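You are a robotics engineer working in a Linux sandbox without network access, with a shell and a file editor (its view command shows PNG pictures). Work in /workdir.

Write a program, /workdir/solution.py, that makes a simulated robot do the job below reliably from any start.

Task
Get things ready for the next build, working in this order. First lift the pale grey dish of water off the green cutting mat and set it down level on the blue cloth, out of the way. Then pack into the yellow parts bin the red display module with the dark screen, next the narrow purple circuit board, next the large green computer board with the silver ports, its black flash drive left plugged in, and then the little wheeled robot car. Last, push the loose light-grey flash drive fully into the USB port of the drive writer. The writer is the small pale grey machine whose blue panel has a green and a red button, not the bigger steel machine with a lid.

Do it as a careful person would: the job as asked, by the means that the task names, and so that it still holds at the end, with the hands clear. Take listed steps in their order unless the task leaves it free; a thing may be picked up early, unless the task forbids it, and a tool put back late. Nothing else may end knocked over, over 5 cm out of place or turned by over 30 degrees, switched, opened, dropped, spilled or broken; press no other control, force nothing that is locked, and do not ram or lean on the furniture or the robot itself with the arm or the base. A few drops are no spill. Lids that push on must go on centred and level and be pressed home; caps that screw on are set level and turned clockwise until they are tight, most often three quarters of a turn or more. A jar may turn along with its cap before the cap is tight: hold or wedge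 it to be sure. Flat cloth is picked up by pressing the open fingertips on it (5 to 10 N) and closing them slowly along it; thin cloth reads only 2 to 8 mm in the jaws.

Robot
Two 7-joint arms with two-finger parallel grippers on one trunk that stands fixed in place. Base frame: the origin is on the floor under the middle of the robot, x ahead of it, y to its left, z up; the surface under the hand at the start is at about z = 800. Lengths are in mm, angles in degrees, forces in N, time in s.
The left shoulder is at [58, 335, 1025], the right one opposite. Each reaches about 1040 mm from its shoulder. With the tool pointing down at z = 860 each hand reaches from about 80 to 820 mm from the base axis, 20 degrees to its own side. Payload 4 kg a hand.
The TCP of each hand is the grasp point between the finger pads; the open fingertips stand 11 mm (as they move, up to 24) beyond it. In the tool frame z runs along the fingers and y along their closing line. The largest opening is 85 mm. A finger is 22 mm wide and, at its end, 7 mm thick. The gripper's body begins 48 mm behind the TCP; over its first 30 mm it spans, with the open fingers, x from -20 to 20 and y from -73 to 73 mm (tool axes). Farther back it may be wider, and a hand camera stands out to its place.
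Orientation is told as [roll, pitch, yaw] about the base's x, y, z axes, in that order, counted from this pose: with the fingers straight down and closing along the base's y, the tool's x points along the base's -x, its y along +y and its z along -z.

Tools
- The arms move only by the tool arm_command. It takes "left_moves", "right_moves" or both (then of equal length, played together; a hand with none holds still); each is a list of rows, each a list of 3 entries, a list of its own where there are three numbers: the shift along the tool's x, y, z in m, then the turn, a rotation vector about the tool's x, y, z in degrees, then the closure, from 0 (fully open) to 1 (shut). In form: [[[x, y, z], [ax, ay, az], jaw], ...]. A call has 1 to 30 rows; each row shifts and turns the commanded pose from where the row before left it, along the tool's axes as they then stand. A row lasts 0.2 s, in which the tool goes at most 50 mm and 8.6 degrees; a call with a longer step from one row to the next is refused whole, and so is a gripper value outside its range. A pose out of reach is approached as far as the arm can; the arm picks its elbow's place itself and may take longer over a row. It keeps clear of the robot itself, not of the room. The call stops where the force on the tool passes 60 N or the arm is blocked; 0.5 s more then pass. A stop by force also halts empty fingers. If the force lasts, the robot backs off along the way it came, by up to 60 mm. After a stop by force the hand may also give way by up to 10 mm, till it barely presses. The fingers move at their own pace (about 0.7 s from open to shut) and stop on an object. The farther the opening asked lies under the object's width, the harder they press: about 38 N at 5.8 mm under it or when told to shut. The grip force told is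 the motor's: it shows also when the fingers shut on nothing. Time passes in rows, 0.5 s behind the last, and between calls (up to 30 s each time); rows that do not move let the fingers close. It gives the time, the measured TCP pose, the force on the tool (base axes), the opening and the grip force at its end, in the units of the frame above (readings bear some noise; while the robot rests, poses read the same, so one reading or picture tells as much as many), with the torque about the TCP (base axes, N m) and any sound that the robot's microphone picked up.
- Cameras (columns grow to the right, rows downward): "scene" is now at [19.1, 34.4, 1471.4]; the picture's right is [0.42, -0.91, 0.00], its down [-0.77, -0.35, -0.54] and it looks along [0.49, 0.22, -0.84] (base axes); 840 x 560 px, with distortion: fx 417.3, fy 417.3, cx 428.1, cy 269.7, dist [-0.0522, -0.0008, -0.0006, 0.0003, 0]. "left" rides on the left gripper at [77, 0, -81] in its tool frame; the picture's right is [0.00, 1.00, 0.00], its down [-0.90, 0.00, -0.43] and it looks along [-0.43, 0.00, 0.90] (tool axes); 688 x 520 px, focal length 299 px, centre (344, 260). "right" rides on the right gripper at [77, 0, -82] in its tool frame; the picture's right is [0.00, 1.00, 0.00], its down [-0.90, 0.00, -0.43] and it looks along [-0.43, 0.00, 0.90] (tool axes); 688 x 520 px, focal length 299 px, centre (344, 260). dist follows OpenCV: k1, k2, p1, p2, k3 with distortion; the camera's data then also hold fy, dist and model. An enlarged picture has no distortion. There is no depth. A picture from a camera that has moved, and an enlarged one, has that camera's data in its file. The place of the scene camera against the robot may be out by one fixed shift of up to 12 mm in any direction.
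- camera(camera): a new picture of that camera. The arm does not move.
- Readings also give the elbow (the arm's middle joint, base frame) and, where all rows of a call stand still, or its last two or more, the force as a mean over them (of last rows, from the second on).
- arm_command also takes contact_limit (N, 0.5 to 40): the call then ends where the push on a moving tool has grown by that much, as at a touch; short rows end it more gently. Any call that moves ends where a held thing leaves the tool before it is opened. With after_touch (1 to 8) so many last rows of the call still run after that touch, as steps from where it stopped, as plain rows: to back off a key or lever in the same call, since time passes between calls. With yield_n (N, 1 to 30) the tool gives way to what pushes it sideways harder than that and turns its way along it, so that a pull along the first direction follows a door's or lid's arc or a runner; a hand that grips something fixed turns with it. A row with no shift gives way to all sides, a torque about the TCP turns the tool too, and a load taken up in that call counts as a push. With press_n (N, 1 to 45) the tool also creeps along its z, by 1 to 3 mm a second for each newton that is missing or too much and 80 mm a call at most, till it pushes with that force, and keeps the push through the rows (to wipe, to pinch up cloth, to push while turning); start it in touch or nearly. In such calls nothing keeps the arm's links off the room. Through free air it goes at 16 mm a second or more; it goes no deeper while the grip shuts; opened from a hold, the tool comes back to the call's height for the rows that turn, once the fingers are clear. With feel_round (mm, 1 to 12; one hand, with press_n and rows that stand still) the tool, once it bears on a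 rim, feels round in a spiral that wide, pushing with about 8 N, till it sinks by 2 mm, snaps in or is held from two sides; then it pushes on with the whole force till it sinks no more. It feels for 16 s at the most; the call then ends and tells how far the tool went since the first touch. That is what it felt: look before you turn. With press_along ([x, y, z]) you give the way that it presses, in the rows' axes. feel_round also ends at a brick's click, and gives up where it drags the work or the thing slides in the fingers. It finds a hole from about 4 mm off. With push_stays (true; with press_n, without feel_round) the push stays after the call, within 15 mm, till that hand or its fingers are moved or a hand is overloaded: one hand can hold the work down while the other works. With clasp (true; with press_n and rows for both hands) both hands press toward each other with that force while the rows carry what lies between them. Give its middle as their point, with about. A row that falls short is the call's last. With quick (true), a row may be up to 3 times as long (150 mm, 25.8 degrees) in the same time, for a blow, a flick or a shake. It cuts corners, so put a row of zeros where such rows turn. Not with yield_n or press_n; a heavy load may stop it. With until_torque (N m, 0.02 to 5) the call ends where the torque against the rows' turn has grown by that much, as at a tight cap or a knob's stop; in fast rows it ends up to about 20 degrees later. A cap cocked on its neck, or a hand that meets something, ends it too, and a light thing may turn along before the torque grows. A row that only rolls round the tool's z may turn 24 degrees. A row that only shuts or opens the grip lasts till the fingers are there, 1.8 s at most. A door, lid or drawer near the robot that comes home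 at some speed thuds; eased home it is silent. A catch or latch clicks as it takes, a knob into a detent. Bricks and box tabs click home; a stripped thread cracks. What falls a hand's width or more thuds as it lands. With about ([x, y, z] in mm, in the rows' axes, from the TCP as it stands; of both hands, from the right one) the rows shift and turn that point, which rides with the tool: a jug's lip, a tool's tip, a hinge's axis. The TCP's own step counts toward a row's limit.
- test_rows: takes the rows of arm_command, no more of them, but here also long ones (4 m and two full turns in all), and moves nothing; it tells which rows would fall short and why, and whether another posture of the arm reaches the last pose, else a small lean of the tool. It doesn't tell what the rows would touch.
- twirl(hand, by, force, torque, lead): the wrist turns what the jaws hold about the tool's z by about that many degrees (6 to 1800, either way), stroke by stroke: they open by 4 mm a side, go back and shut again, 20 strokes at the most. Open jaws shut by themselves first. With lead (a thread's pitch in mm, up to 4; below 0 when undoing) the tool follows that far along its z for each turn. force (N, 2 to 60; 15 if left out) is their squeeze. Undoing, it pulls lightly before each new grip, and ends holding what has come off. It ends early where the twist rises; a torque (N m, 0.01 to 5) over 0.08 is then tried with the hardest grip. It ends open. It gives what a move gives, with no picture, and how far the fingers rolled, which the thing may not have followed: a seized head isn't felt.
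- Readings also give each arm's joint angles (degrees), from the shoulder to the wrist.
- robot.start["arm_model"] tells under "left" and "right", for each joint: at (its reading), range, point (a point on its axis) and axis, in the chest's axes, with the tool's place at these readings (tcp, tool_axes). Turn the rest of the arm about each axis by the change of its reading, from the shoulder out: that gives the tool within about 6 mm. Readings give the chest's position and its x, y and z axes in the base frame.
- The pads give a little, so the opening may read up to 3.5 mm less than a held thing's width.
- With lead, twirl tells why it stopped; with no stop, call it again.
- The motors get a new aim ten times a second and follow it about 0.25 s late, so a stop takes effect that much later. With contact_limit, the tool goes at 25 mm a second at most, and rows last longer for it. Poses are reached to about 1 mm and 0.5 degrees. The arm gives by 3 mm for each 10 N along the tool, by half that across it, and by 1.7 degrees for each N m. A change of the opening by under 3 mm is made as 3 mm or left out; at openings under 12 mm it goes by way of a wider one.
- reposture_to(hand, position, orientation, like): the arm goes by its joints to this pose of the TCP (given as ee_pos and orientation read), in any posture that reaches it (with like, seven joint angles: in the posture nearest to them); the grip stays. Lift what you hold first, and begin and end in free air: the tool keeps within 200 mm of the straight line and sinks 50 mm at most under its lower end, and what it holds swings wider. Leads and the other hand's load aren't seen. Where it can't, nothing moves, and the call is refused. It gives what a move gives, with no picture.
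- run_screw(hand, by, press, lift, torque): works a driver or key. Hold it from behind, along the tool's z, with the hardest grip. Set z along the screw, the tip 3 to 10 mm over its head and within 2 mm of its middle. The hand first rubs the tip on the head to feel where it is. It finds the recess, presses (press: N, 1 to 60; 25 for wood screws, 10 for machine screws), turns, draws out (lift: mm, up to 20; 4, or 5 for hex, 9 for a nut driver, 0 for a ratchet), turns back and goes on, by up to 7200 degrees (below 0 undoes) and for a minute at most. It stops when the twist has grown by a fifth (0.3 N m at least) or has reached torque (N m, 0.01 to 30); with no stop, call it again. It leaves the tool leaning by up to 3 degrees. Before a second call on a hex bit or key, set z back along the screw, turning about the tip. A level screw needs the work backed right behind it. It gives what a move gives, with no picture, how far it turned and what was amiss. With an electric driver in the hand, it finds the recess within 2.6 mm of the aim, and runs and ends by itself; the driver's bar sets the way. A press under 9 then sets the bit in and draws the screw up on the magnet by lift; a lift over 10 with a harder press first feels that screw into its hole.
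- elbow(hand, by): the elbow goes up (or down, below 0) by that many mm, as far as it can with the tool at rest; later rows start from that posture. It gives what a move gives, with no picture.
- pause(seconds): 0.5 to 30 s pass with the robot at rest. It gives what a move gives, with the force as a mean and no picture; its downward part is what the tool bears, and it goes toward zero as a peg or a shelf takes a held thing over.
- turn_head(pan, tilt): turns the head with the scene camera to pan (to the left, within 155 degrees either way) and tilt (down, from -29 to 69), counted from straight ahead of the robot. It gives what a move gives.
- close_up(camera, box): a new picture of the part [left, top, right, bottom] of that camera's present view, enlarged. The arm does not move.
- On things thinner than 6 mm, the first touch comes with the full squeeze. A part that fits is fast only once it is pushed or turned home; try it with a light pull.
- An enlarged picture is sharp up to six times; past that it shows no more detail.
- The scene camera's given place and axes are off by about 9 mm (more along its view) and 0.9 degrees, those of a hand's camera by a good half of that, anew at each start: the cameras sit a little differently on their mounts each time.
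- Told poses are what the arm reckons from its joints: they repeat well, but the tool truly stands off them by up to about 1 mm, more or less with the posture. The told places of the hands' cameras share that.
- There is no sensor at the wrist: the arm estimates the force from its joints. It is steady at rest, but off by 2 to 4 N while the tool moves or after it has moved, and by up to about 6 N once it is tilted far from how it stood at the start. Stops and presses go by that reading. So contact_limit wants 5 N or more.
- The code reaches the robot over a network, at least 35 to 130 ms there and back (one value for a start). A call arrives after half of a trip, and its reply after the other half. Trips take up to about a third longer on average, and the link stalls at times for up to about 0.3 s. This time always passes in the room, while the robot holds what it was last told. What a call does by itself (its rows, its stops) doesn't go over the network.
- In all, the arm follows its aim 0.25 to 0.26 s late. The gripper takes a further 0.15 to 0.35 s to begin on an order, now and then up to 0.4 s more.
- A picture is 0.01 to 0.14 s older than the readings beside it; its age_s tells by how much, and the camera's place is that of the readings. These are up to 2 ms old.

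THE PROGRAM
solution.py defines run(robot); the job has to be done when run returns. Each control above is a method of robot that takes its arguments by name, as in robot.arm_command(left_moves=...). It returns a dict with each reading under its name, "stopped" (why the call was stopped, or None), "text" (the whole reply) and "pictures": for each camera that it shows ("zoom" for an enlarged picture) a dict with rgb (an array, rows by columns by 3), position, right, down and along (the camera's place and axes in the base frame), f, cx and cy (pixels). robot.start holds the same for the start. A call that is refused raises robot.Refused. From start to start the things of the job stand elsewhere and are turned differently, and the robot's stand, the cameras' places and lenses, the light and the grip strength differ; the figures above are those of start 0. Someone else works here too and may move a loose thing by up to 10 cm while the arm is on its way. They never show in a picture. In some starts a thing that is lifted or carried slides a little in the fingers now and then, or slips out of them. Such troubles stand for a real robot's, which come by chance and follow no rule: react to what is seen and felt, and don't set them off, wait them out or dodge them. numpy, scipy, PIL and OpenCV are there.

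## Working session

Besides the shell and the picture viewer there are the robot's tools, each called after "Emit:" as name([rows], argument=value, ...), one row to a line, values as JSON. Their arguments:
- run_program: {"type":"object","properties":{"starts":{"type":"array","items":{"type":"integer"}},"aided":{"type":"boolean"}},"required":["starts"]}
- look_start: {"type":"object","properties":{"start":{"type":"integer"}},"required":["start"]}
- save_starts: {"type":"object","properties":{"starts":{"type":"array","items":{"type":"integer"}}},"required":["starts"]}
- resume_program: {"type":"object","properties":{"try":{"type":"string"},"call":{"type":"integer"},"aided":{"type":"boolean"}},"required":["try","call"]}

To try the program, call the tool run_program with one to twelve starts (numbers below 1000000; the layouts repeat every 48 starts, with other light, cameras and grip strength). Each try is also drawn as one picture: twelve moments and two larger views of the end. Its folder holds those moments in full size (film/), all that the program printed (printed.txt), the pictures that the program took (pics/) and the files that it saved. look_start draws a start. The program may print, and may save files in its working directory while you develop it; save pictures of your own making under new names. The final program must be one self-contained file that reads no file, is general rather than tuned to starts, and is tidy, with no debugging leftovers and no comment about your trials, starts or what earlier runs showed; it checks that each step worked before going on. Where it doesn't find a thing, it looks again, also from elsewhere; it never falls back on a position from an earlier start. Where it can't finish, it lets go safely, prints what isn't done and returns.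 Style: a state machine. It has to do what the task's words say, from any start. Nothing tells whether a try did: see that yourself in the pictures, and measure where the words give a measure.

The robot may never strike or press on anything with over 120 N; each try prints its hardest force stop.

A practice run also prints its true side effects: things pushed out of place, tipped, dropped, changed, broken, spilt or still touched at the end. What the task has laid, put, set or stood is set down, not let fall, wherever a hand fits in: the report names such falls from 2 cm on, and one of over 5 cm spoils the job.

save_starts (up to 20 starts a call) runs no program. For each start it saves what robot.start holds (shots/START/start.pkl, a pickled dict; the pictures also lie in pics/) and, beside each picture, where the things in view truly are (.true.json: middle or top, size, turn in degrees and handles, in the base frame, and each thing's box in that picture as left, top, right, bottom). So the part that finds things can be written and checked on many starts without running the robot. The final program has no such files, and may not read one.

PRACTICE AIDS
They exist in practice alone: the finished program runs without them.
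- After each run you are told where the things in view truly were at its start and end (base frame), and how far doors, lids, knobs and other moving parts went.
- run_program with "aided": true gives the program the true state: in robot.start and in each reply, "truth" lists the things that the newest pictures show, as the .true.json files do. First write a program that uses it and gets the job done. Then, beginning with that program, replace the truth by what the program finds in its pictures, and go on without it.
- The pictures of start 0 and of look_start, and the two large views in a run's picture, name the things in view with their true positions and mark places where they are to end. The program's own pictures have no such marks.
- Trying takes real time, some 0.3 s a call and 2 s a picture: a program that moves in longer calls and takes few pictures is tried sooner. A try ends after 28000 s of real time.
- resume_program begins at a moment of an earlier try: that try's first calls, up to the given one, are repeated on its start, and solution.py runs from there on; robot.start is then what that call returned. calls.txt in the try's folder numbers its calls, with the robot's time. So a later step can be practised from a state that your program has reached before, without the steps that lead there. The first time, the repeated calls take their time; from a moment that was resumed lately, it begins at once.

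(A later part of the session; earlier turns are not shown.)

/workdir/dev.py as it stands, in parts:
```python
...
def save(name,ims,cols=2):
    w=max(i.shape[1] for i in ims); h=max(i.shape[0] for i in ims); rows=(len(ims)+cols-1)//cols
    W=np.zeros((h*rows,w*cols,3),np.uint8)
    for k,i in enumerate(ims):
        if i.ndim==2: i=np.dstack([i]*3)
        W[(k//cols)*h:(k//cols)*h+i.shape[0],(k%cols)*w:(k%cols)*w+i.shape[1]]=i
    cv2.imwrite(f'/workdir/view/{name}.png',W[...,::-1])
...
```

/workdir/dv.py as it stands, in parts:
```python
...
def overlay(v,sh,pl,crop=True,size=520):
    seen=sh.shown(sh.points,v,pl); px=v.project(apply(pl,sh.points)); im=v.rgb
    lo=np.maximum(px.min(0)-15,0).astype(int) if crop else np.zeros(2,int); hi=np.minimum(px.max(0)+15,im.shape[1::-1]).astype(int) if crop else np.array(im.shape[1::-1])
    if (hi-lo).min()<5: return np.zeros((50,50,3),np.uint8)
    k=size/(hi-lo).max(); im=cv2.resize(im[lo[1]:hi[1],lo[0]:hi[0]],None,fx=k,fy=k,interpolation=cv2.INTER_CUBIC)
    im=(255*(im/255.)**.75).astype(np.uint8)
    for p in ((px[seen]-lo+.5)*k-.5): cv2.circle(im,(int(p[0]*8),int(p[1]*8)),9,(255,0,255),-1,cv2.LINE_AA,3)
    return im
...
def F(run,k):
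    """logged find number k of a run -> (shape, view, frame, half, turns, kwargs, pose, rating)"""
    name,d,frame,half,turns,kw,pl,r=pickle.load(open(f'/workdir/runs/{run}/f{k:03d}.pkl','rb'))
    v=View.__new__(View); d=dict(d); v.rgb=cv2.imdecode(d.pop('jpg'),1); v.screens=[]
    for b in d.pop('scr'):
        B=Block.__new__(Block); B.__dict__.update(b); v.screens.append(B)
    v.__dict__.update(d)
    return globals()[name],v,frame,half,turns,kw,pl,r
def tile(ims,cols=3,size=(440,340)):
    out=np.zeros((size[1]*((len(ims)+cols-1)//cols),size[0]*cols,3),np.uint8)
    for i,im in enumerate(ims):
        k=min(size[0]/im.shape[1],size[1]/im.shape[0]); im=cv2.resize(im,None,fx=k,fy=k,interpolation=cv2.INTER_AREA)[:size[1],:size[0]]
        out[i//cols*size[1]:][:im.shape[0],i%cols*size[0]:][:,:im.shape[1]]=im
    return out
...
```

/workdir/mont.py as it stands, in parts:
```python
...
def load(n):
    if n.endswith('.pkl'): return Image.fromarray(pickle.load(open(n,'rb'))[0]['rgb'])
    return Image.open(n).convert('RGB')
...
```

```bash
cd /workdir; cat lg; cat src/z_dev.py; cat pb2.py
```

```text
#!/bin/bash
# lg run 'from regex' [max lines] [skip]
awk -v a="$2" '$0~a{on=1} on{print}' runs/$1/log.txt | grep -v "stops so far" | sed -e "s/{'contact_limit': \([0-9.]*\)}/CL/; s/'press_along': \[[^]]*\]//; s/ call [0-9]* r / r /; s/ [0-9.]*s$//; s/  */ /g; s/STOP row \([0-9]*\) ([a-z]* hand): the force on the tool changed.*/TOUCH \1/; s/ real [0-9]*//; s/ arm / /" | if [ -z "$Q" ]; then sed 's/ Q [-0-9 ]*/ /'; else cat; fi | if [ -n "$R" ]; then sed 's/\.[0-9] / /g'; else cat; fi | cut -c1-${W:-130} | tail -n +$((${4:-0}+1)) | head -${3:-60}


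# ======== dev logging ========
import pickle as _pk, time as _t, os as _os, json as _js
_LOG=open('log.txt','w'); _N=[0,0]; _T0=_t.time()
def log(*a,**k): print(*a,file=_LOG,flush=True,**k)
_MV=open('moves.pkl','wb')
def _f(v): return ' '.join('%.1f'%x for x in np.ravel(v))
def _d6(T): return _f(np.r_[T[:3,3],turn_between(np.eye(4),T)])
_call=Link.call
def _logged(self,name,**a):
    _N[0]+=1
    before=dict(self.readings)
    try: r=_call(self,name,**a)
    except Trouble as e: log(_N[0],name,'REFUSED',e); raise
    if name in('arm_command','reposture_to','pause','elbow'):
        h='left' if 'left_moves' in a or a.get('hand')=='left' else 'right'; rows=a.get(h+'_moves',[])
        _pk.dump((_N[0],name,h,rows,*[{k:d[h+'_'+k] for k in ('ee_pos','orientation','joint angles')} for d in (before,r)],r['stopped']),_MV); _MV.flush()
        opts={k:v for k,v in a.items() if not k.endswith('moves') and name=='arm_command'}
        log(_N[0],'t%.0f'%r['time_s'],name[:3],h[0],len(rows),opts or '','P',_f(r[h+'_ee_pos']),'O',_f(r[h+'_orientation']),'F',_f(r[h+'_contact_force']),'w',r[h+'_gripper_width'],'Q',' '.join('%.0f'%x for x in r[h+'_joint angles']) if len(rows)>4 or not rows else '','STOP '+str(r['stopped'])[10:75] if r['stopped'] else '')
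        extra=[l for l in r['text'].split('\n') if l and not l.startswith(('left_','right_','time_s','chest','head pan')) and 'joints allow' not in l]
        extra=[l for l in extra if not l.startswith(('stopped in','stops so far'))]
        if extra: log('     >',' | '.join(extra)[:200])
    if r.get('truth'): _TR.update({t['name']+('' if t['name']!='flash drive' else str(len([1 for u in r['truth'][:i] if u['name']=='flash drive']))):t for i,t in enumerate(r['truth'])})
    return r
_TR={}
Link.call=_logged
_find=Shape.find
def _lfind(self,view,frame,half,turns=180,rest=np.eye(4),play=STANDING,pivot=None):
    t=_t.time(); fit=_find(self,view,frame,half,turns,rest,play,pivot); pl,r=fit.pose,fit.rating; _N[1]+=1; k=dict(rest=rest,play=play,pivot=pivot)
    name=[n for n,v in globals().items() if v is self][0]
    log('   find#%d'%_N[1],name,'call',_N[0],'r %.2f'%r,_d6(pl),'| rel',_d6(inverse(frame@rest)@pl),'%.1fs'%(_t.time()-t))
    d={k_:v for k_,v in view.__dict__.items() if k_ not in('tones','screens','rgb')}; d['jpg']=cv2.imencode('.jpg',view.rgb,[1,95])[1]; d['scr']=[b.__dict__ for b in view.screens]
    _pk.dump((name,d,frame,half,turns,k,pl,r),open('f%03d.pkl'%_N[1],'wb'))
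    return fit
Shape.find=_lfind
for _n in [n for n,v in vars(Job).items() if callable(v) and n in ('prepare','drag','survey','calibrate','take_stock','dispatch','advance','plan','grasp','deliver','seek','verify','recover','fetch','hand_over','aim','insert','confirm','finish','give_up','rescue','relay','watch','approach','align')]:
    def _wrap(f):
        @functools.wraps(f)
        def g(self,*a,**k):
            log('==',f.__name__,self.errands[0].name if self.errands else '','call',_N[0],'real %.0f'%(_t.time()-_T0))
            try: return f(self,*a,**k)
            except Trouble as e: log('!! TROUBLE',e); raise
            except Exception: import traceback; log('!! ERROR',traceback.format_exc()); raise
        return g
    setattr(Job,_n,_wrap(getattr(Job,_n)))
from dv import *
C=pickle.load(open('pb.pkl','rb'))
board=Face(None,None,4.9,(58,56,76),corners=PURPLE_OUTLINE); YS=((-13.9,-11.4),(11.4,13.9))
usb=Face((-32.7,-25),(1.2,9.6),2.5,SILVER)
strips=lambda e,c:[Face((-27.5,23.5),ys,7.4,c,edges=e) for ys in YS]
pins=lambda ds,z0=8:[[(x+d,y,z0),(x+d,y,13)] for x in -26.2+2.55*np.arange(20) for y in (-12.7,12.7) for d in ds]
feet=[[(-27.5,y,4.9),(23.5,y,4.9)] for y in (-11.4,11.4)]
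VAR=dict(old=PURPLE_BACK,
 strip=Shape([usb,board,*strips(True,(60,59,60))],0.8,0.4,-0.047),
 feet=Shape([usb,board,*strips(False,(60,59,60))],0.8,0.4,-0.047,feet),
 pin1=Shape([usb,board,*strips(False,(60,59,60))],0.8,0.4,-0.047,feet+pins((0,),9.5)),
 pin2=Shape([usb,board,*strips(False,(60,59,60))],0.8,0.4,-0.047,feet+pins((-.5,.5),10.5)))
for name in sys.argv[1:]:
    S=VAR[name]; rows=[]
    for run,k,T,_ in C:
        v=F(run,k)[1]; head=v.pose[2,3]>1400; res=v.focal[0]/distance(v.pose,T)
        if res<1.3: continue
        fr=upright(*T[:2,3]+[4,-3],804 if head else 803,0)
        f=S.find(v,fr,25,play=SLIDING if head else LYING); d=d6(inverse(T)@f.pose)
        bad=0
        if not head:
            for lie in ((25,0),(-25,0),(55,0),(-55,0),(0,20),(0,-20)):
                L=pose(axes=turn((*lie,0))); g=S.find(v,upright(*T[:2,3],802+14*abs(np.sin(np.radians(lie[0])))+33*abs(np.sin(np.radians(lie[1]))),0),15,rest=L,play=LYING)
                if slant(g.pose)>12: bad=max(bad,g.rating)
        rows.append('%s%.2f%s%s'%('' if head else 'h',f.rating,'' if np.abs(d[:2]).max()<(7 if head else 2.5) and angle(T,f.pose)<7 else ('F' if angle(T,f.pose)>170 else 'X'),'/%.2f'%bad if bad else ''))
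    neg=[]
    for run,k in (('023_start19',64),('023_start19',63),('023_start6',104),('023_start19',65),('023_start9',2+63)):
        _,v,fr,half,*_=F(run,k); neg.append('%.2f'%S.find(v,levelled(fr),half,play=SLIDING).rating)
    print(name,*rows,'| neg',*neg,flush=True)
```

```bash
cd /workdir; R=1 W=160 ./lg 023_start34 'FORCED DROP flash' 48; echo; cat dv.py
```

```text
## FORCED DROP flash drive 6 19 626 -143 917 42 20 -0.9
335 t862 r 4 P 616 -163 941 O 41 4 -7 F 1 -0 -1 w 32 
336 t864 r 4 P 616 -163 941 O 41 4 -7 F 1 -0 -1 w 0 
!! TROUBLE forced drop
== recover flash drive call 336
337 t866 r 4 P 616 -163 941 O 41 4 -7 F 1 -0 -0 w 32 
338 t872 r 30 P 268 -539 1090 O -0 0 179 F -0 0 0 w 32 
 find#181 WRITER r 1.12 931 -94 800 0 0 84 | rel 0 0 0 0 0 84.6
 find#182 WRITER r 1.15 931 -94 800 0 0 84 | rel -0 0 0 0 -0 -0.1
== seek flash drive call 340
 changes [([666.0, -256.0], 30), ([750.0, -276.0], 30)] hint [ 626. -144.]
 find#183 DRIVE r 0.67 665 -262 804 0 -0 -73 | rel -0 -6 0 0 -0 -73.9
 find#184 DRIVE r 0.66 665 -262 804 0 -0 -74 | rel -0 0 0 0 -0 -0.1
 find#185 DRIVE r 0.43 653 -287 812 70 67 67 | rel -12 0 34 0 86 -0.0
 find#186 DRIVE r 0.09 736 -245 804 0 -0 88 | rel -13 31 0 0 -0 88.7
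 find#187 DRIVE r 0.12 726 -310 812 32 -108 -108 | rel -23 -0 38 -0 -146 -0.0
 find#188 DRIVE r 0.64 657 -292 804 -0 -0 90 | rel 31 -148 0 -0 -0 90.4
 find#189 DRIVE r 0.60 657 -292 804 0 -0 89 | rel -0 -0 -0 0 -0 -0.5
 find#190 DRIVE r 0.40 653 -291 812 71 65 65 | rel 27 0 150 0 85 -0.0
347 t890 r 4 P 268 -539 1089 O -0 0 179 F -0 0 0 w 84 
348 t893 r 14 P 633 -259 1052 O 0 24 -172 F -0 -0 -0 w 84 
 find#191 DRIVE r 1.31 668 -265 802 0 0 -74 | rel 2 -9 -0 0 0 -74.5
 find#192 DRIVE r 0.65 682 -270 806 75 -60 -58 | rel 16 -5 18 0 -76 0.8
 find#193 DRIVE r 1.30 668 -265 804 1 2 -74 | rel 2 -9 -17 1 2 -74.5
 find#194 DRIVE r 0.59 682 -270 826 75 -60 -58 | rel 16 -3 18 0 -76 1.5
 find#195 DRIVE r 1.17 669 -265 802 17 -14 -73 | rel 3 -9 1 -4 -29 -68.4
 find#196 DRIVE r 0.87 670 -264 809 107 -81 -33 | rel 4 0 8 11 -60 41.9
 find#197 DRIVE r 1.17 666 -266 802 -19 12 -73 | rel 0 -7 -6 2 28 -69.0
 find#198 DRIVE r 0.87 676 -263 800 53 -41 -66 | rel 10 -14 8 -2 -67 -31.8
 find#199 DRIVE r 1.26 667 -263 809 12 13 -74 | rel 1 -7 1 25 -3 -70.8
 find#200 DRIVE r 0.52 662 -274 814 42 88 67 | rel -5 -3 22 -36 102 -0.8
 find#201 DRIVE r 1.30 668 -266 810 -8 -13 -73 | rel 2 -10 -0 -21 3 -70.8
 find#202 DRIVE r 0.39 682 -269 813 62 -70 -43 | rel 16 -10 16 -25 -72 1.1
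 find#203 DRIVE r 0.82 637 -283 837 -0 0 90 | rel -28 -27 -5 -0 0 90.3
 find#204 DRIVE r 0.96 645 -282 867 71 72 67 | rel -20 16 30 2 90 -3.6
 find#205 DRIVE r 0.94 670 -264 806 36 -30 -68 | rel 4 -7 5 -10 -58 -46.0
 find#206 DRIVE r 1.03 669 -265 808 123 -92 -21 | rel 3 1 5 3 -36 63.1
 find#207 DRIVE r 1.00 666 -266 805 -39 27 -71 | rel -0 -2 -10 7 55 -50.1
 find#208 DRIVE r 1.13 670 -265 803 25 -23 -72 | rel 4 -16 7 -3 -43 -61.6
 find#209 DRIVE r 0.80 666 -257 810 29 38 -70 | rel 4 -0 -4 53 0 -52.4
 find#210 DRIVE r 0.44 673 -265 818 24 88 45 | rel 4 -2 12 -74 72 0.7
 find#211 DRIVE r 0.81 668 -264 812 -32 -41 -68 | rel -2 -7 -5 -54 -3 -50.0
 find#212 DRIVE r 0.39 643 -293 838 102 44 97 | rel -1 21 40 64 63 -3.8
350 t927 r 14 P 269 -540 1089 O -0 0 179 F 0 2 0 w 84 
 SEEK -> flash drive DRIVE 668 -265 802 0 0 -74.5
 TRUTH flash drive writer {'centre': [926.0, -97.0, 841.0], 'yaw': 84.0, 'tilt': 1, 'foot_top_z': [800.0, 882.0]}
 TRUTH flash drive0 {'centre': [402.0, -286.0, 812.0], 'yaw': -90.0, 'tilt': 82, 'foot_top_z': [804.0, 819.0]}
== plan flash drive call 350

import pickle,sys,time
for f in ['a_base','b_arm','c_space','d_sight','e_shapes','f_things']: exec(open(f'/workdir/src/{f}.py').read())
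from dev import save
np.set_printoptions(suppress=True,precision=2,linewidth=170)
def V(n):
    v=View.__new__(View); v.screens=[]; v.__dict__.update(pickle.load(open(n,'rb'))); return v
def grid(im,half,s,g=10,lab=20,gain=1):
    hx,hy=np.broadcast_to(half,2); im=(255*(im/255.)**(1/gain)).astype(np.uint8); ov=im.copy()
    for a in range(-int(hx//g)*g,int(hx)+1,g): k=int(round((a+hx)*s)); cv2.line(ov,(k,0),(k,im.shape[0]),(255,255,0) if a else (255,0,0),1)
    for a in range(-int(hy//g)*g,int(hy)+1,g): k=int(round((a+hy)*s)); cv2.line(ov,(0,k),(im.shape[1],k),(255,255,0) if a else (255,0,0),1)
    im=cv2.addWeighted(im,.75,ov,.25,0)
    for a in range(-int(hx//lab)*lab,int(hx)+1,lab): cv2.putText(im,str(a),(int((a+hx)*s)-8,10),0,.35,(0,255,255),1)
    for a in range(-int(hy//lab)*lab,int(hy)+1,lab): cv2.putText(im,str(a),(0,int((a+hy)*s)+4),0,.35,(0,255,255),1)
    return im
def d6(T): return np.r_[T[:3,3],turn_between(np.eye(4),T)]
import glob
def cals(d,c=(500,0)):
    out={}
    for h in ('left','right'):
        vs=[V(n) for n in sorted(glob.glob(f'{d}/cal_{h}_*.pkl'))]
        out[h]=calibrate(vs,upright(*c,805,0))[0]
    return out
def VC(n,c):
    v=V(n); v.pose=v.told@c; return v
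def sweep(vs,fr,xy,half,zs):
    best=[]
    for z in zs:
        f=[cv2.cvtColor(v.flatten(fr@pose((*xy,z)),half,4)[0],cv2.COLOR_RGB2GRAY).astype(float) for v in vs]
        f=[a-cv2.GaussianBlur(a,(0,0),5) for a in f]
        best.append(np.mean([np.corrcoef(a.ravel(),b.ravel())[0,1] for a,b in itertools.combinations(f,2)]))
    k=np.argmax(best); return round(float(zs[k]),1),round(float(best[k]),2)

import json
def overlay(v,sh,pl,crop=True,size=520):
    seen=sh.shown(sh.points,v,pl); px=v.project(apply(pl,sh.points)); im=v.rgb
    lo=np.maximum(px.min(0)-15,0).astype(int) if crop else np.zeros(2,int); hi=np.minimum(px.max(0)+15,im.shape[1::-1]).astype(int) if crop else np.array(im.shape[1::-1])
    if (hi-lo).min()<5: return np.zeros((50,50,3),np.uint8)
    k=size/(hi-lo).max(); im=cv2.resize(im[lo[1]:hi[1],lo[0]:hi[0]],None,fx=k,fy=k,interpolation=cv2.INTER_CUBIC)
    im=(255*(im/255.)**.75).astype(np.uint8)
    for p in ((px[seen]-lo+.5)*k-.5): cv2.circle(im,(int(p[0]*8),int(p[1]*8)),9,(255,0,255),-1,cv2.LINE_AA,3)
    return im
SH=dict(dish=(DISH,'water dish',803,0),disp=(DISPLAY,'display module',807,0),mcu=(PURPLE_BOARD,'microcontroller board',807,0),sbc=(GREEN_BOARD,'single-board computer',807,-90),
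 car=(CAR,'robot car',803,0),drive=(DRIVE,None,800,0),writer=(WRITER,'flash drive writer',800,0),bin=(BIN,'parts bin',800,0))
def truths(d):
    s=int(d.rstrip('/').split('start')[-1])%48; T={}
    for c in ['scene','left','right']:
        for t in json.load(open(f'/workdir/shots/{s}/pics/000_{c}.true.json'))['things']: T[t['name']]=t
    off=np.array(T['screen cloth']['centre'])-[377,348,801]; out={}
    for k,(sh,n,z,dy) in SH.items():
        if n is None: out[k]=upright(750+off[0],-229+off[1],z,20)
        elif n in T: out[k]=upright(*T[n]['centre'][:2],z,T[n]['yaw']+dy)
    return out

def F(run,k):
    """logged find number k of a run -> (shape, view, frame, half, turns, kwargs, pose, rating)"""
    name,d,frame,half,turns,kw,pl,r=pickle.load(open(f'/workdir/runs/{run}/f{k:03d}.pkl','rb'))
    v=View.__new__(View); d=dict(d); v.rgb=cv2.imdecode(d.pop('jpg'),1); v.screens=[]
    for b in d.pop('scr'):
        B=Block.__new__(Block); B.__dict__.update(b); v.screens.append(B)
    v.__dict__.update(d)
    return globals()[name],v,frame,half,turns,kw,pl,r
def tile(ims,cols=3,size=(440,340)):
    out=np.zeros((size[1]*((len(ims)+cols-1)//cols),size[0]*cols,3),np.uint8)
    for i,im in enumerate(ims):
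        k=min(size[0]/im.shape[1],size[1]/im.shape[0]); im=cv2.resize(im,None,fx=k,fy=k,interpolation=cv2.INTER_AREA)[:size[1],:size[0]]
        out[i//cols*size[1]:][:im.shape[0],i%cols*size[0]:][:,:im.shape[1]]=im
    return out
def show(run,ks,crop=False,cols=3,size=(440,340),name='f'):
    ims=[]
    for k in ks:
        sh,v,_,_,_,_,pl,r=F(run,k); im=np.ascontiguousarray(overlay(v,sh,pl,crop,max(size)))
        cv2.putText(im,f'{k} {r:.2f}',(4,16),0,.55,(0,255,255),2); ims.append(im)
    save(name,[tile(ims,cols,size)],1)
def pics(run,names,cols=3,size=(440,340),gain=.7):
    d=glob.glob(f"/workdir/runs/{run}*")[0]; ims=[]
    for n in names:
        im=np.ascontiguousarray((255*(V(f'{d}/{n}.pkl').rgb/255.)**gain).astype(np.uint8)); cv2.putText(im,n,(4,26),0,.9,(0,255,255),2); ims.append(im)
    save('f',[tile(ims,cols,size)],1)
```

```bash
cd /workdir; R=1 W=160 ./lg 023_start34 'FORCED DROP flash' 34 48; grep -n "find#.*DRIVE" runs/023_start62/log.txt | tail -32 | cut -c1-70 | head -14;  grep -n "find#.*DRIVE" runs/023_start6/log.txt | tail -32 | cut -c1-70 | head -8
```

```text
351 t939 r 4 P 269 -540 1089 O -0 0 179 F 0 1 0 w 32 
== approach flash drive call 351
352 t943 r 16 P 664 -254 896 O -0 0 -74 F -0 -0 0 w 32 
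 find#213 DRIVE r 1.38 667 -264 802 0 1 -74 | rel -0 -0 -0 -0 1 -0.0
 find#214 DRIVE r 0.41 668 -268 809 79 -55 -56 | rel 2 -1 4 1 2 -1.6
== grasp flash drive call 353
354 t946 r 6 P 664 -254 866 O 0 0 -74 F -1 1 2 w 32 
355 t948 r 20 CL P 665 -254 853 O 0 0 -74 F -0 1 0 w 32 TOUCH 6
356 t950 r 4 P 665 -254 854 O 0 0 -74 F -0 1 -1 w 32 
!! TROUBLE the fingers did not get round the flash drive
== recover flash drive call 356
357 t952 r 6 P 665 -254 873 O 0 0 -74 F -0 0 -2 w 32 
358 t955 r 16 P 269 -539 1091 O -0 -0 -179 F -0 0 1 w 32 
 find#215 WRITER r 1.13 931 -94 800 0 0 84 | rel 0 0 0 0 0 84.6
 find#216 WRITER r 1.18 931 -94 800 0 0 84 | rel -0 0 0 0 -0 -0.0
== seek flash drive call 360
 changes [([666.0, -256.0], 30), ([750.0, -276.0], 30)] hint [ 668. -265.]
 find#217 DRIVE r 0.69 665 -262 804 -0 -0 -73 | rel -0 -6 0 -0 -0 -73.9
 find#218 DRIVE r 0.64 665 -262 804 0 -0 -73 | rel 0 0 0 0 -0 -0.0
 find#219 DRIVE r 0.45 653 -286 812 70 67 67 | rel -12 0 34 0 87 -0.0
 find#220 DRIVE r 0.11 740 -245 804 0 -0 89 | rel -9 30 0 0 -0 89.8
 find#221 DRIVE r 0.13 725 -310 812 30 -109 -109 | rel -24 0 38 0 -148 -0.0
 find#222 DRIVE r 0.57 657 -297 804 -0 -0 -84 | rel -10 -33 0 -0 -0 -84.3
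 find#223 DRIVE r 0.53 657 -297 804 -0 -0 -84 | rel -0 -0 0 -0 -0 0.2
 find#224 DRIVE r 0.45 659 -297 812 67 -72 -72 | rel -7 0 36 -0 -94 -0.0
367 t975 r 4 P 270 -538 1091 O -0 -0 -179 F 0 -0 1 w 85 
368 t979 r 14 P 634 -262 1053 O 0 24 -172 F -2 -0 -0 w 85 
 find#225 DRIVE r 1.31 668 -265 803 0 0 -74 | rel 2 -9 -0 0 0 -74.4
 find#226 DRIVE r 0.61 683 -272 808 75 -60 -58 | rel 16 -3 19 0 -76 1.5
 find#227 DRIVE r 1.29 668 -265 805 1 1 -74 | rel 2 -8 -17 1 1 -74.5
 find#228 DRIVE r 0.60 662 -253 827 90 2 3 | rel -3 -3 1 0 3 0.7
 find#229 DRIVE r 1.13 669 -265 802 17 -14 -73 | rel 3 -9 1 -4 -29 -68.3
 find#230 DRIVE r 1.01 670 -264 809 100 -78 -39 | rel 4 0 8 5 -63 38.5
 find#231 DRIVE r 1.13 666 -265 803 -19 12 -74 | rel 0 -7 -6 2 28 -69.1
1419:   find#837 DRIVE call 678 r 0.34 683.6 -270.7 804.0 0.0 0.0 -12.
1420:   find#838 DRIVE call 678 r 1.24 674.4 -261.2 812.5 89.9 -5.5 -5
1421:   find#839 DRIVE call 679 r 1.29 674.2 -261.1 812.5 89.9 -5.5 -5
1429:   find#840 DRIVE call 682 r 0.30 679.0 -262.2 805.7 -0.6 -0.8 -9
1430:   find#841 DRIVE call 682 r 1.87 682.4 -264.1 800.4 89.0 -6.4 -4
1433:   find#842 DRIVE call 684 r 0.36 691.5 -265.4 792.7 -0.1 -0.0 -6
1434:   find#843 DRIVE call 684 r 1.88 684.2 -264.5 798.8 89.2 -6.7 -4
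1447:   find#846 DRIVE call 693 r 0.33 683.6 -270.7 804.0 0.0 0.0 -12.
1448:   find#847 DRIVE call 693 r 1.26 674.4 -261.2 812.5 89.9 -5.4 -5
1449:   find#848 DRIVE call 694 r 1.27 674.2 -261.1 812.5 89.9 -5.5 -5
1457:   find#849 DRIVE call 697 r 0.30 680.0 -263.4 804.6 -0.2 0.8 -7.
1458:   find#850 DRIVE call 697 r 1.79 681.6 -264.0 801.4 89.0 -6.3 -4
1461:   find#851 DRIVE call 699 r 0.34 690.5 -272.1 793.1 -0.0 0.0 -7.
1462:   find#852 DRIVE call 699 r 1.80 683.0 -264.1 800.2 89.6 -6.8 -4
1305:   find#733 DRIVE call 675 r 0.98 553.4 -147.2 874.0 78.5 44.5 41
1319:   find#736 DRIVE call 685 r 1.00 580.6 -164.6 804.0 -0.0 -0.0 38
1320:   find#737 DRIVE call 686 r 1.01 580.7 -164.6 804.0 -0.0 -0.0 38
1321:   find#738 DRIVE call 686 r 0.57 575.0 -162.1 812.5 86.0 31.4 31
1322:   find#739 DRIVE call 687 r 0.60 574.7 -162.3 812.5 86.0 31.2 31
1330:   find#740 DRIVE call 690 r 1.41 581.0 -165.7 806.2 -0.5 -0.5 38
1331:   find#741 DRIVE call 690 r 0.69 575.4 -154.6 816.2 87.6 28.5 28
1346:   find#744 DRIVE call 702 r 1.14 580.0 -164.4 804.0 -0.0 -0.0 34
```

```bash
cd /workdir; python - <<'E'
from dv import *
ims=[]
for run,k in (('023_start34',191),('023_start34',213),('023_start62',843),('023_start62',838),('023_start6',740),('023_start6',744)):
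    sh,v,_,_,_,_,pl,r=F(run,k); im=np.ascontiguousarray(overlay(v,sh,pl,False,440)); cv2.putText(im,f'{run} {k} {r:.2f}',(4,16),0,.55,(0,255,255),2); ims.append(im)
save('f',[tile(ims,3)],1)
E
awk 'NR>=1425 && NR<=1442' runs/023_start62/log.txt | cut -c1-150
```

```text
== plan flash drive call 679 real 5519
680 t2004 arm r 4  P 270.6 -540.9 1090.7 O -0.1 0.0 -179.7 F -2.6 -0.2 0.8 w 22.8 Q  
== approach flash drive call 680 real 5550
681 t2009 arm r 24  P 654.4 -263.2 899.1 O -0.1 -19.8 -7.0 F -1.3 0.6 1.3 w 22.8 Q -6 37 -24 90 33 41 139 
   find#840 DRIVE call 682 r 0.30 679.0 -262.2 805.7 -0.6 -0.8 -9.8 | rel 4.9 3.0 1.7 -0.6 -0.8 -2.8 1.1s
   find#841 DRIVE call 682 r 1.87 682.4 -264.1 800.4 89.0 -6.4 -4.6 | rel 8.5 -12.0 2.0 -0.8 0.0 1.2 0.8s
== approach flash drive call 682 real 5554
683 t2012 arm r 3  P 663.2 -265.1 889.4 O -0.1 -20.2 -7.1 F -2.3 0.6 0.8 w 22.8 Q  
   find#842 DRIVE call 684 r 0.36 691.5 -265.4 792.7 -0.1 -0.0 -6.9 | rel 9.0 3.4 0.7 -0.1 -0.0 0.1 2.3s
   find#843 DRIVE call 684 r 1.88 684.2 -264.5 798.8 89.2 -6.7 -4.4 | rel 1.6 -1.7 0.1 -0.5 -0.1 1.5 1.9s
== grasp flash drive call 684 real 5560
685 t2015 arm r 6  P 664.4 -265.7 856.9 O -0.1 -20.1 -6.7 F -0.5 -1.2 2.4 w 22.8 Q -4 41 -22 91 36 35 137 
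686 t2018 arm r 20 {'contact_limit': 6} P 665.0 -265.3 826.0 O -0.1 -19.7 -7.1 F -2.5 -0.1 2.8 w 22.8 Q -3 44 -20 92 38 32 134 STOP  row 9 (right hand
687 t2019 arm r 4  P 664.9 -265.2 827.0 O -0.1 -19.7 -7.1 F -2.0 0.0 4.0 w 22.8 Q  
!! TROUBLE the fingers did not get round the flash drive
== recover flash drive call 687 real 5563
688 t2021 arm r 9  P 664.2 -265.8 886.8 O -0.1 -19.7 -7.1 F -2.6 1.4 2.1 w 22.8 Q -6 39 -24 88 34 40 139 
689 t2027 arm r 24  P 268.6 -539.9 1087.0 O -0.2 0.3 179.8 F -0.8 -0.7 0.8 w 22.8 Q -29 -3 16 101 0 81 45 
```

View /workdir/view/f.png

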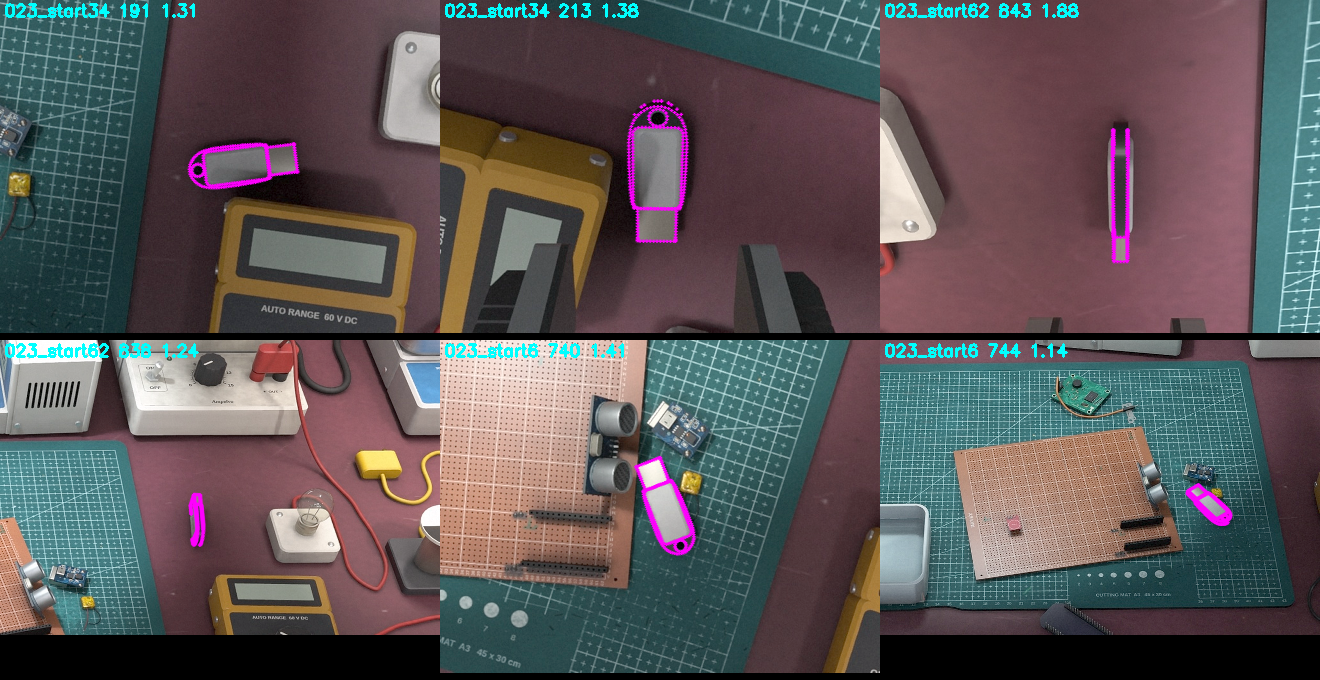

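```bash
cd /workdir; W=150 ./st 023 62 | sed -n '/##  purple/,/##  green/p' | head -30; python - <<'E'
import json
T={}
for s in (0,):
  for c in ['scene','left','right']:
    for t in json.load(open(f'/workdir/shots/{s}/pics/000_{c}.true.json'))['things']: T[(t['name'],tuple(t.get('centre',t.get('top',[]))))]=t
for k,t in T.items(): print(t['name'][:26],t.get('centre'),t.get('size'),t.get('yaw'),t.get('tilt'),t.get('foot_top_z'))
E
```

```text
##  purple circuit board 8 16 458.5 -180.6 950 15.4 -6.7 -57.3
 S PURPLE_BACK 552.6 -287.8 804 -0 0 -179.1  T {[480, -113, 808], yaw: -12, tilt: 179, z: [800, 816]}
!! fumble
 S PURPLE_BACK 552.7 -287.8 804 -0 0 -179.1  T {[480, -113, 808], yaw: -12, tilt: 179, z: [800, 816]}
!! fumble
 S PURPLE_BACK 552.6 -287.8 804 -0 0 -179.1  T {[480, -113, 808], yaw: -12, tilt: 179, z: [800, 816]}
!! fumble
 S PURPLE_BACK 552.7 -287.8 804 -0 0 -179.1  T {[480, -113, 808], yaw: -12, tilt: 179, z: [800, 816]}
== drag purple circuit board call 405
!! the purple circuit board had to be drawn into the open
 S PURPLE_BACK 550.7 -285.8 804 -0 -0 179.1  T {[480, -113, 808], yaw: -12, tilt: 179, z: [800, 816]}
!! the purple circuit board is no longer where it was
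 S PURPLE_BACK 550.7 -285.8 804 -0 -0 179.1  T {[480, -113, 808], yaw: -12, tilt: 179, z: [800, 816]}
!! the purple circuit board is no longer where it was
 S PURPLE_BACK 550.7 -285.8 804 -0 -0 179.1  T {[480, -113, 808], yaw: -12, tilt: 179, z: [800, 816]}
!! fumble
 S PURPLE_BACK 523.7 -284.8 804 -0 0 -2.9  T {[480, -113, 808], yaw: -12, tilt: 179, z: [800, 816]}
!! the purple circuit board is no longer where it was
 S PURPLE_BACK 523.7 -284.8 804 -0 0 -2.9  T {[480, -113, 808], yaw: -12, tilt: 179, z: [800, 816]}
!! the purple circuit board is no longer where it was
 S PURPLE_BACK 551.8 -285.8 804 -0 -0 -3  T {[480, -113, 808], yaw: -12, tilt: 179, z: [800, 816]}
== drag purple circuit board call 528
== give_up purple circuit board call 537
== advance purple circuit board call 538
##  green computer board 9 16 376.9 -227.2 942.9 -0.1 0.2 -42.2
water dish [570.0, 195.0, 819.0] [86.0, 125.0, 32.0] 0.0 0 [803.0, 835.0]
screen cloth [377.0, 348.0, 801.0] None None None None
display module [686.0, 43.0, 809.0] [86.0, 50.0, 13.0] -78.0 6 [799.0, 820.0]
board bin None [136.0, 221.0] -169.0 None None
microcontroller board [639.0, 48.0, 814.0] [65.0, 28.0, 15.0] -79.0 0 [807.0, 821.0]
single-board computer [618.0, -14.0, 816.0] [58.0, 19.0, 90.0] 62.0 90 [807.0, 825.0]
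robot car [710.0, 175.0, 818.0] [132.0, 125.0, 31.0] -93.0 0 [803.0, 834.0]
flash drive writer [962.0, 64.0, 839.0] [130.0, 148.0, 78.0] -107.0 0 [800.0, 878.0]
parts bin [381.0, -195.0, 862.0] [150.0, 235.0, 125.0] -169.0 0 [800.0, 925.0]
probe lead [522.0, -245.0, 815.0] None None None None
multimeter dial [577.0, -250.0, 839.0] None None None None
multimeter [589.0, -250.0, 820.0] [78.0, 128.0, 40.0] -90.0 0 [800.0, 840.0]
ultrasonic distance sensor [648.0, -81.0, 818.0] [22.0, 45.0, 29.0] -79.0 0 [803.0, 833.0]
small lithium cell [635.0, -122.0, 805.0] [15.0, 30.0, 4.0] -86.0 0 [803.0, 807.0]
servo motor [545.0, 335.0, 813.0] [32.0, 12.0, 26.0] -55.0 0 [800.0, 826.0]
charger module [669.0, -109.0, 808.0] [26.0, 18.0, 10.0] -108.0 0 [803.0, 813.0]
```

```bash
cd /workdir; cat plan48.py; cat mr; sed -n 1,200p mockrun.py | head -120
```

```text
exec(open('/workdir/dv.py').read())
for f in ['g_hand','h_job']: exec(open(f'/workdir/src/{f}.py').read())
import mock
BINS={19:(317,-208,102)}
def job(s):
    j=Job(mock.make(globals(),s)); T=truths(f'start{s}'); th=j.things; off=T['disp'][:2,3]-[686,43]
    if 'bin' not in T: T['bin']=upright(*(BINS.get(s,(290,-280,30))[:2]),800,BINS.get(s,(0,0,30))[2])
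    for h in j.hands: h.pilot.park()
    for a,b in dict(dish='dish',display='disp',purple='mcu',green='sbc',car='car',bin='bin',writer='writer',drive='drive').items(): getattr(th,a).pose=T[b]
    th.mat.pose=upright(*(off+[674,50]),800,0); th.cloth.pose=upright(*(off+[374,350]),800,0)
    return j
def gd(g):
    z=g.pose[:3,2]; return 'x%3.0f l%2.0f w%2.0f'%(apply(g.pose,(0,0,18))[0],np.degrees(np.arccos(z[0])),g.width)
if __name__=='__main__':
  cache={}
  for s in map(int,sys.argv[1:]) if sys.argv[1:] else range(48):
    j=job(s); P=j.planner; P.berths=cache; out='%2d'%s; t=time.time()
    while j.errands:
        th=j.thing; o=P.picks(th,th.pose)
        if not o: out+=' | NONE'
        else:
            sc,h,g=o[0]; out+=' | %s%3.0f %2.0f %4.1f'%(h.arm.side[0],apply(g.pose,(0,0,fingertip(g.width)))[0],np.degrees(np.arcsin(g.pose[2,0])),sc)
            if th is j.things.drive:
                for _ in range(3):
                    b=P.best_spot(h,g,P.spots(th,g))
                    if b: out+=' seat %.1f room %.1f'%(b[0],b[1].room); break
                    n=P.onward_grip(h,g)
                    if not n: out+=' STUCK'; break
                    h,g=P.other(h),n[1]; out+=' >%s %s'%(h.arm.side[0],gd(g))
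        j.errands.pop(0)
    print(out,'%.0fs'%(time.time()-t),flush=True)
#!/bin/bash
(timeout 570 python mockrun.py $(seq 0 2 47) 2>&1 | grep -v "all done" > /tmp/m0.txt & timeout 570 python mockrun.py $(seq 1 2 47) 2>&1 | grep -v "all done" > /tmp/m1.txt; wait)
cat /tmp/m0.txt /tmp/m1.txt | sort -n | sed 's/unwind/U/g; s/:flash//g; s/rows [0-9]* rep [0-9]* //; s/relay 0 //; s/v[ha] d[^|]*|*//g; s/  */ /g' | cut -c1-220 | paste -sd';' | fold -w 4000
"""whole job on the kinematic stand-in, with sight replaced by the truth"""
exec(open('/workdir/plan48.py').read().split("if __name__")[0])
import os
def log(*a,**k): pass
_d6=d6
def play(s,verbose=False,move=None,skip=0):
    j=Job(mock.make(globals(),s)); T=truths(f'start{s}'); th=j.things; off=T['disp'][:2,3]-[686,43]; R=j.link.robot
    if 'bin' not in T: T['bin']=upright(*(BINS.get(s,(290,-280,30))[:2]),800,BINS.get(s,(0,0,30))[2])
    W={getattr(th,a).name:T[b] for a,b in dict(dish='dish',display='disp',purple='mcu',green='sbc',car='car',bin='bin',writer='writer',drive='drive').items()}
    W[th.mat.name]=upright(*(off+[674,50]),800,0); W[th.cloth.name]=upright(*(off+[374,350]),800,0)
    if move: move(W)
    S=j.scout; notes=[]
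    def req(t,hint=None):
        if t.pose is None: t.pose=W[t.name]
        return True
    S.locate=req; S.refit=S.pinpoint=S.search=lambda *a,**k:True; S.check_goal=lambda g:None; S.remember=lambda:None; S.gauge_bin=lambda *a:None
    S.free_places=lambda t:[upright(*apply(th.mat.pose,(-120,y,0))[:2],800,0) for y in (0,70)]
    def survey():
        for h in j.hands: h.pilot.park()
        req(th.mat); req(th.bin); fr=apply(th.mat.pose,(-74,0,5))
        if not skip and not os.environ.get('ONLY'):
          for h in j.hands: h.tour(fr); h.pilot.park()
        del j.errands[:skip]
        if skip: W[th.dish.name]=upright(*W[th.cloth.name][:2,3],803,0)
        if os.environ.get('ONLY'): del j.errands[1:]
        return j.take_stock
    j.survey=survey; j.finish=lambda:None
    for h in j.hands:
        h.check_hold=lambda:None; h.check_hold_in=lambda v:True
        def close_on(hold,h=h): h.arm.set_width(hold.width); return True
        h.close_on=close_on
        def creep(target,slow=12,limit=6,h=h):
            if j.hand is h and h.held and h.held not in (th.drive,th.dish) or (h.held is None and j.thing is th.drive and not j.planner.other(h).held): target=shifted(target,8*UP)
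            h.arm.line(target,step=5,step_deg=1); j.link.sounds.append('snap')
            if distance(h.arm.pose,target)>4: notes.append(f'short {distance(h.arm.pose,target):.0f} {j.thing.name}')
            return distance(h.arm.pose,target)
        h.creep=creep
        def unwind(f=h.pilot.unwind,h=h): notes.append('unwind %s %s'%(h.arm.side[0],j.state)); f()
        h.pilot.unwind=unwind
        def route(goal,*a,f=h.pilot.route,h=h):
            w=f(goal,*a)
            if w and h.pilot.spillable and len(w)>3 and os.environ.get('ONLY'):
                P=np.array([apply(p@inverse(h.grip.pose),th.dish.points) for p in w]); B=j.room.clutter(True)
                notes.append('dish %s n%d top %.0f gaps %.0f %.0f yaw %.0f'%(h.arm.side[0],len(w),P[:,:,2].min(1).max(),gap(B[1:4],P),gap(B[4:],P),angle(h.arm.pose,goal)))
            if w and h.held and not h.pilot.spillable and os.environ.get('FLY'):
                P=np.array([(p@inverse(h.grip.pose))[:3,3] for p in [h.arm.pose]+w]); L=np.linalg.norm(np.diff(P,axis=0),axis=1).sum()
                top=P[:,2].max()-800; x=apply(inverse(th.mat.pose),P)[:,0].min()+674; dd=np.linalg.norm(P[:,:2]-th.dish.pose[:2,3],axis=1).min()
                gb=gap(th.bin.blocks(th.bin.pose),P*[1,1,0]+[0,0,850]) if h.held is th.drive else 999
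                if top>int(os.environ['FLY']) or x<300 or dd<130 or gb<40: notes.append('%s:%s n%d top%.0f x%.0f d%.0f'%(j.state[:2],h.held.name[:3],len(w),top,x,dd)+(' b%.0f'%gb if gb<999 else ''))
            return w
        h.pilot.route=route
        def lal(holder,*a,f=h.look_at_load,h=h):
            v=f(holder,*a)
            if v is None: notes.append('NOVANTAGE '+j.state)
            else:
                p=holder.load_pose; e=v.pose[:3,3]; sg=unit(e-p[:3,3]); P=apply(p,holder.held.points)
                vis=lambda P:1-np.any([b.crossed(e,P) for b in v.screens],axis=0).mean()
                notes.append('v%s d%.0f y%.2f n%.2f s%.2f'%(j.state[0],distance(v.pose,p),abs(sg@holder.arm.pose[:3,1]),abs(sg@p[:3,2]),vis(P))+(' p%.2f'%vis(a[0]) if a else ''))
            return v
        h.look_at_load=lal
    Shape.fit=lambda self,views,place,*a,**k:Fit(self,place,1.5,0,0)
    Shape.find=lambda self,view,frame,half,turns=0,rest=np.eye(4),*a,**k:Fit(self,frame@rest,1.5,0,0)
    state=j.survey; t=time.time(); seq=[]
    while state:
        j.state=state.__name__+':'+(j.thing.name[:5] if j.errands else ''); seq.append(state.__name__)
        if verbose: print(j.state,*[h.arm.joints.round() for h in j.hands])
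        try: state=state()
        except Trouble as e: notes.append(f'!!{j.state} {e}'); break
        if len(seq)>80: notes.append('LOOP'); break
    print(s,'rows',R.rows,'rep',R.rep,'ho',seq.count('hand_over'),'relay',seq.count('relay'),'%.0fs'%(time.time()-t),' | '.join(notes),flush=True)
    return j
if __name__=='__main__':
    import os
    for s in map(int,sys.argv[1:]) if sys.argv[1:] else range(48): play(s,skip=int(os.environ.get('SKIP',0)))
```

```bash
cd /workdir; R=1 W=170 Q=1 ./lg 023_start9 'FORCED DROP flash' 200 | grep -v "^ find#.*r 0\.[0-5]" | sed -n '/== grasp/,$p' | head -64; ls runs/023_start9/pics | tail -3
```

```text
== grasp flash drive call 732
733 t2246 r 6 P 688 -313 864 O 1 5 74 F -0 -0 0 w 32 Q 26 66 69 53 -53 89 -83 
 > hardest press of base, trunk or so far: 76 N
734 t2250 r 20 CL P 688 -314 826 O 1 5 74 F 0 0 0 w 32 Q 26 69 68 56 -55 86 -82 TOUCH 17
 > hardest press of base, trunk or so far: 76 N
735 t2252 r 4 P 688 -314 826 O 1 5 74 F 1 0 -1 w 32 Q 
 > hardest press of base, trunk or so far: 76 N
736 t2254 r 4 P 688 -314 827 O 1 5 75 F 0 0 0 w 16 Q 
 > hardest press of base, trunk or so far: 76 N
737 t2257 r 13 P 688 -314 897 O 1 5 75 F -0 -0 -2 w 16 Q 25 64 68 50 -51 92 -84 
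 > hardest press of base, trunk or so far: 76 N
== dispatch flash drive call 737
== hand_over flash drive call 737
738 t2259 l 4 P 269 539 1090 O 0 0 -180 F 0 0 -0 w 32 Q 
 > hardest press of base, trunk or so far: 76 N
739 t2265 r 26 P 505 73 973 O 77 43 -17 F 2 -1 -0 w 16 Q 26 47 17 114 -113 85 -158 
 > hardest press of base, trunk or so far: 76 N
740 t2269 l 14 P 538 148 1079 O -0 -25 -128 F 1 -1 -2 w 32 Q 7 37 -2 54 -21 102 -63 
 > hardest press of base, trunk or so far: 76 N
742 t2275 l 24 P 475 186 1005 O -76 43 18 F 2 -1 -2 w 32 Q -17 41 9 116 -75 92 -155 
 > hardest press of base, trunk or so far: 76 N
743 t2277 l 7 P 483 142 997 O -76 43 19 F 1 1 -1 w 32 Q -12 41 7 118 -81 88 -154 
 > hardest press of base, trunk or so far: 76 N
744 t2280 l 14 CL P 487 118 994 O -76 42 19 F 0 0 -4 w 32 Q -10 41 5 119 -84 85 -154 
 > hardest press of base, trunk or so far: 76 N
745 t2282 l 4 P 488 118 993 O -76 42 18 F 1 -0 -2 w 17 Q 
 > hardest press of base, trunk or so far: 76 N
746 t2284 r 4 P 506 73 974 O 77 43 -17 F 0 -1 1 w 32 Q 
 > hardest press of base, trunk or so far: 76 N
747 t2287 r 11 P 493 -8 987 O 77 43 -17 F 1 -0 1 w 32 Q 18 44 21 119 -102 92 -155 
 > hardest press of base, trunk or so far: 76 N
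748 t2294 r 30 P 324 -445 1051 O -15 -7 155 F -0 0 0 w 32 Q -7 4 33 104 -15 84 18 
 > hardest press of base, trunk or so far: 76 N
749 t2296 r 6 P 268 -540 1088 O -0 0 179 F 0 0 -0 w 32 Q -10 -4 34 102 2 82 43 
 > hardest press of base, trunk or so far: 76 N
== dispatch flash drive call 749
== aim flash drive call 749
750 t2299 l 7 P 380 -0 1092 O -76 42 18 F 3 -0 -4 w 17 Q 4 18 -2 135 -100 74 -160 
 > hardest press of base, trunk or so far: 76 N
751 reposture_to REFUSED reposture_to was refused: it found no way there; nothing moved
752 reposture_to REFUSED reposture_to was refused: it found no way there; nothing moved
753 reposture_to REFUSED reposture_to was refused: it found no way there; nothing moved
754 reposture_to REFUSED reposture_to was refused: it found no way there; nothing moved
755 reposture_to REFUSED reposture_to was refused: it found no way there; nothing moved
!! TROUBLE the left cannot change its posture
== recover flash drive call 755
756 t2307 l 30 P 278 29 1080 O -71 3 -10 F 2 0 -2 w 17 Q 1 13 -2 132 -72 80 -129 
 > hardest press of base, trunk or so far: 76 N
757 t2314 l 30 P 244 58 1053 O -45 -30 -57 F 2 -2 -1 w 17 Q 5 11 -7 119 -49 80 -99 
 > hardest press of base, trunk or so far: 76 N
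758 t2320 l 30 P 273 113 1041 O -5 -29 -124 F 0 0 -1 w 17 Q 8 8 -12 107 -25 80 -66 
 > hardest press of base, trunk or so far: 76 N
759 t2327 l 30 P 365 166 1088 O 0 -1 -178 F -1 -0 -1 w 17 Q 12 6 -17 92 1 82 -31 
 > hardest press of base, trunk or so far: 76 N
760 t2332 l 19 P 498 99 977 O 0 -0 -179 F 0 1 -1 w 17 Q 18 30 -16 81 8 71 -35 
 > hardest press of base, trunk or so far: 76 N
 find#839 WRITER r 2.07 889 -0 800 0 -0 -90 | rel -0 -0 0 0 -0 -90.0
 find#840 WRITER r 2.08 889 -0 800 0 -0 -90 | rel -0 0 0 0 0 -0.0
== dispatch flash drive call 762
== aim flash drive call 762
763 t2339 l 13 P 772 33 921 O 0 65 -179 F -1 0 -4 w 17 Q 68 67 66 92 35 -13 -95 
 > hardest press of base, trunk or so far: 76 N
 find#841 WRITER r 2.05 889 0 801 0 -0 -90 | rel -1 0 1 0 0 0.0
 find#842 PORT r 2.37 859 36 843 0 -0 -90 | rel -0 0 -0 -0 0 -0.0
884_zoom.png
885_zoom.json
885_zoom.png
```

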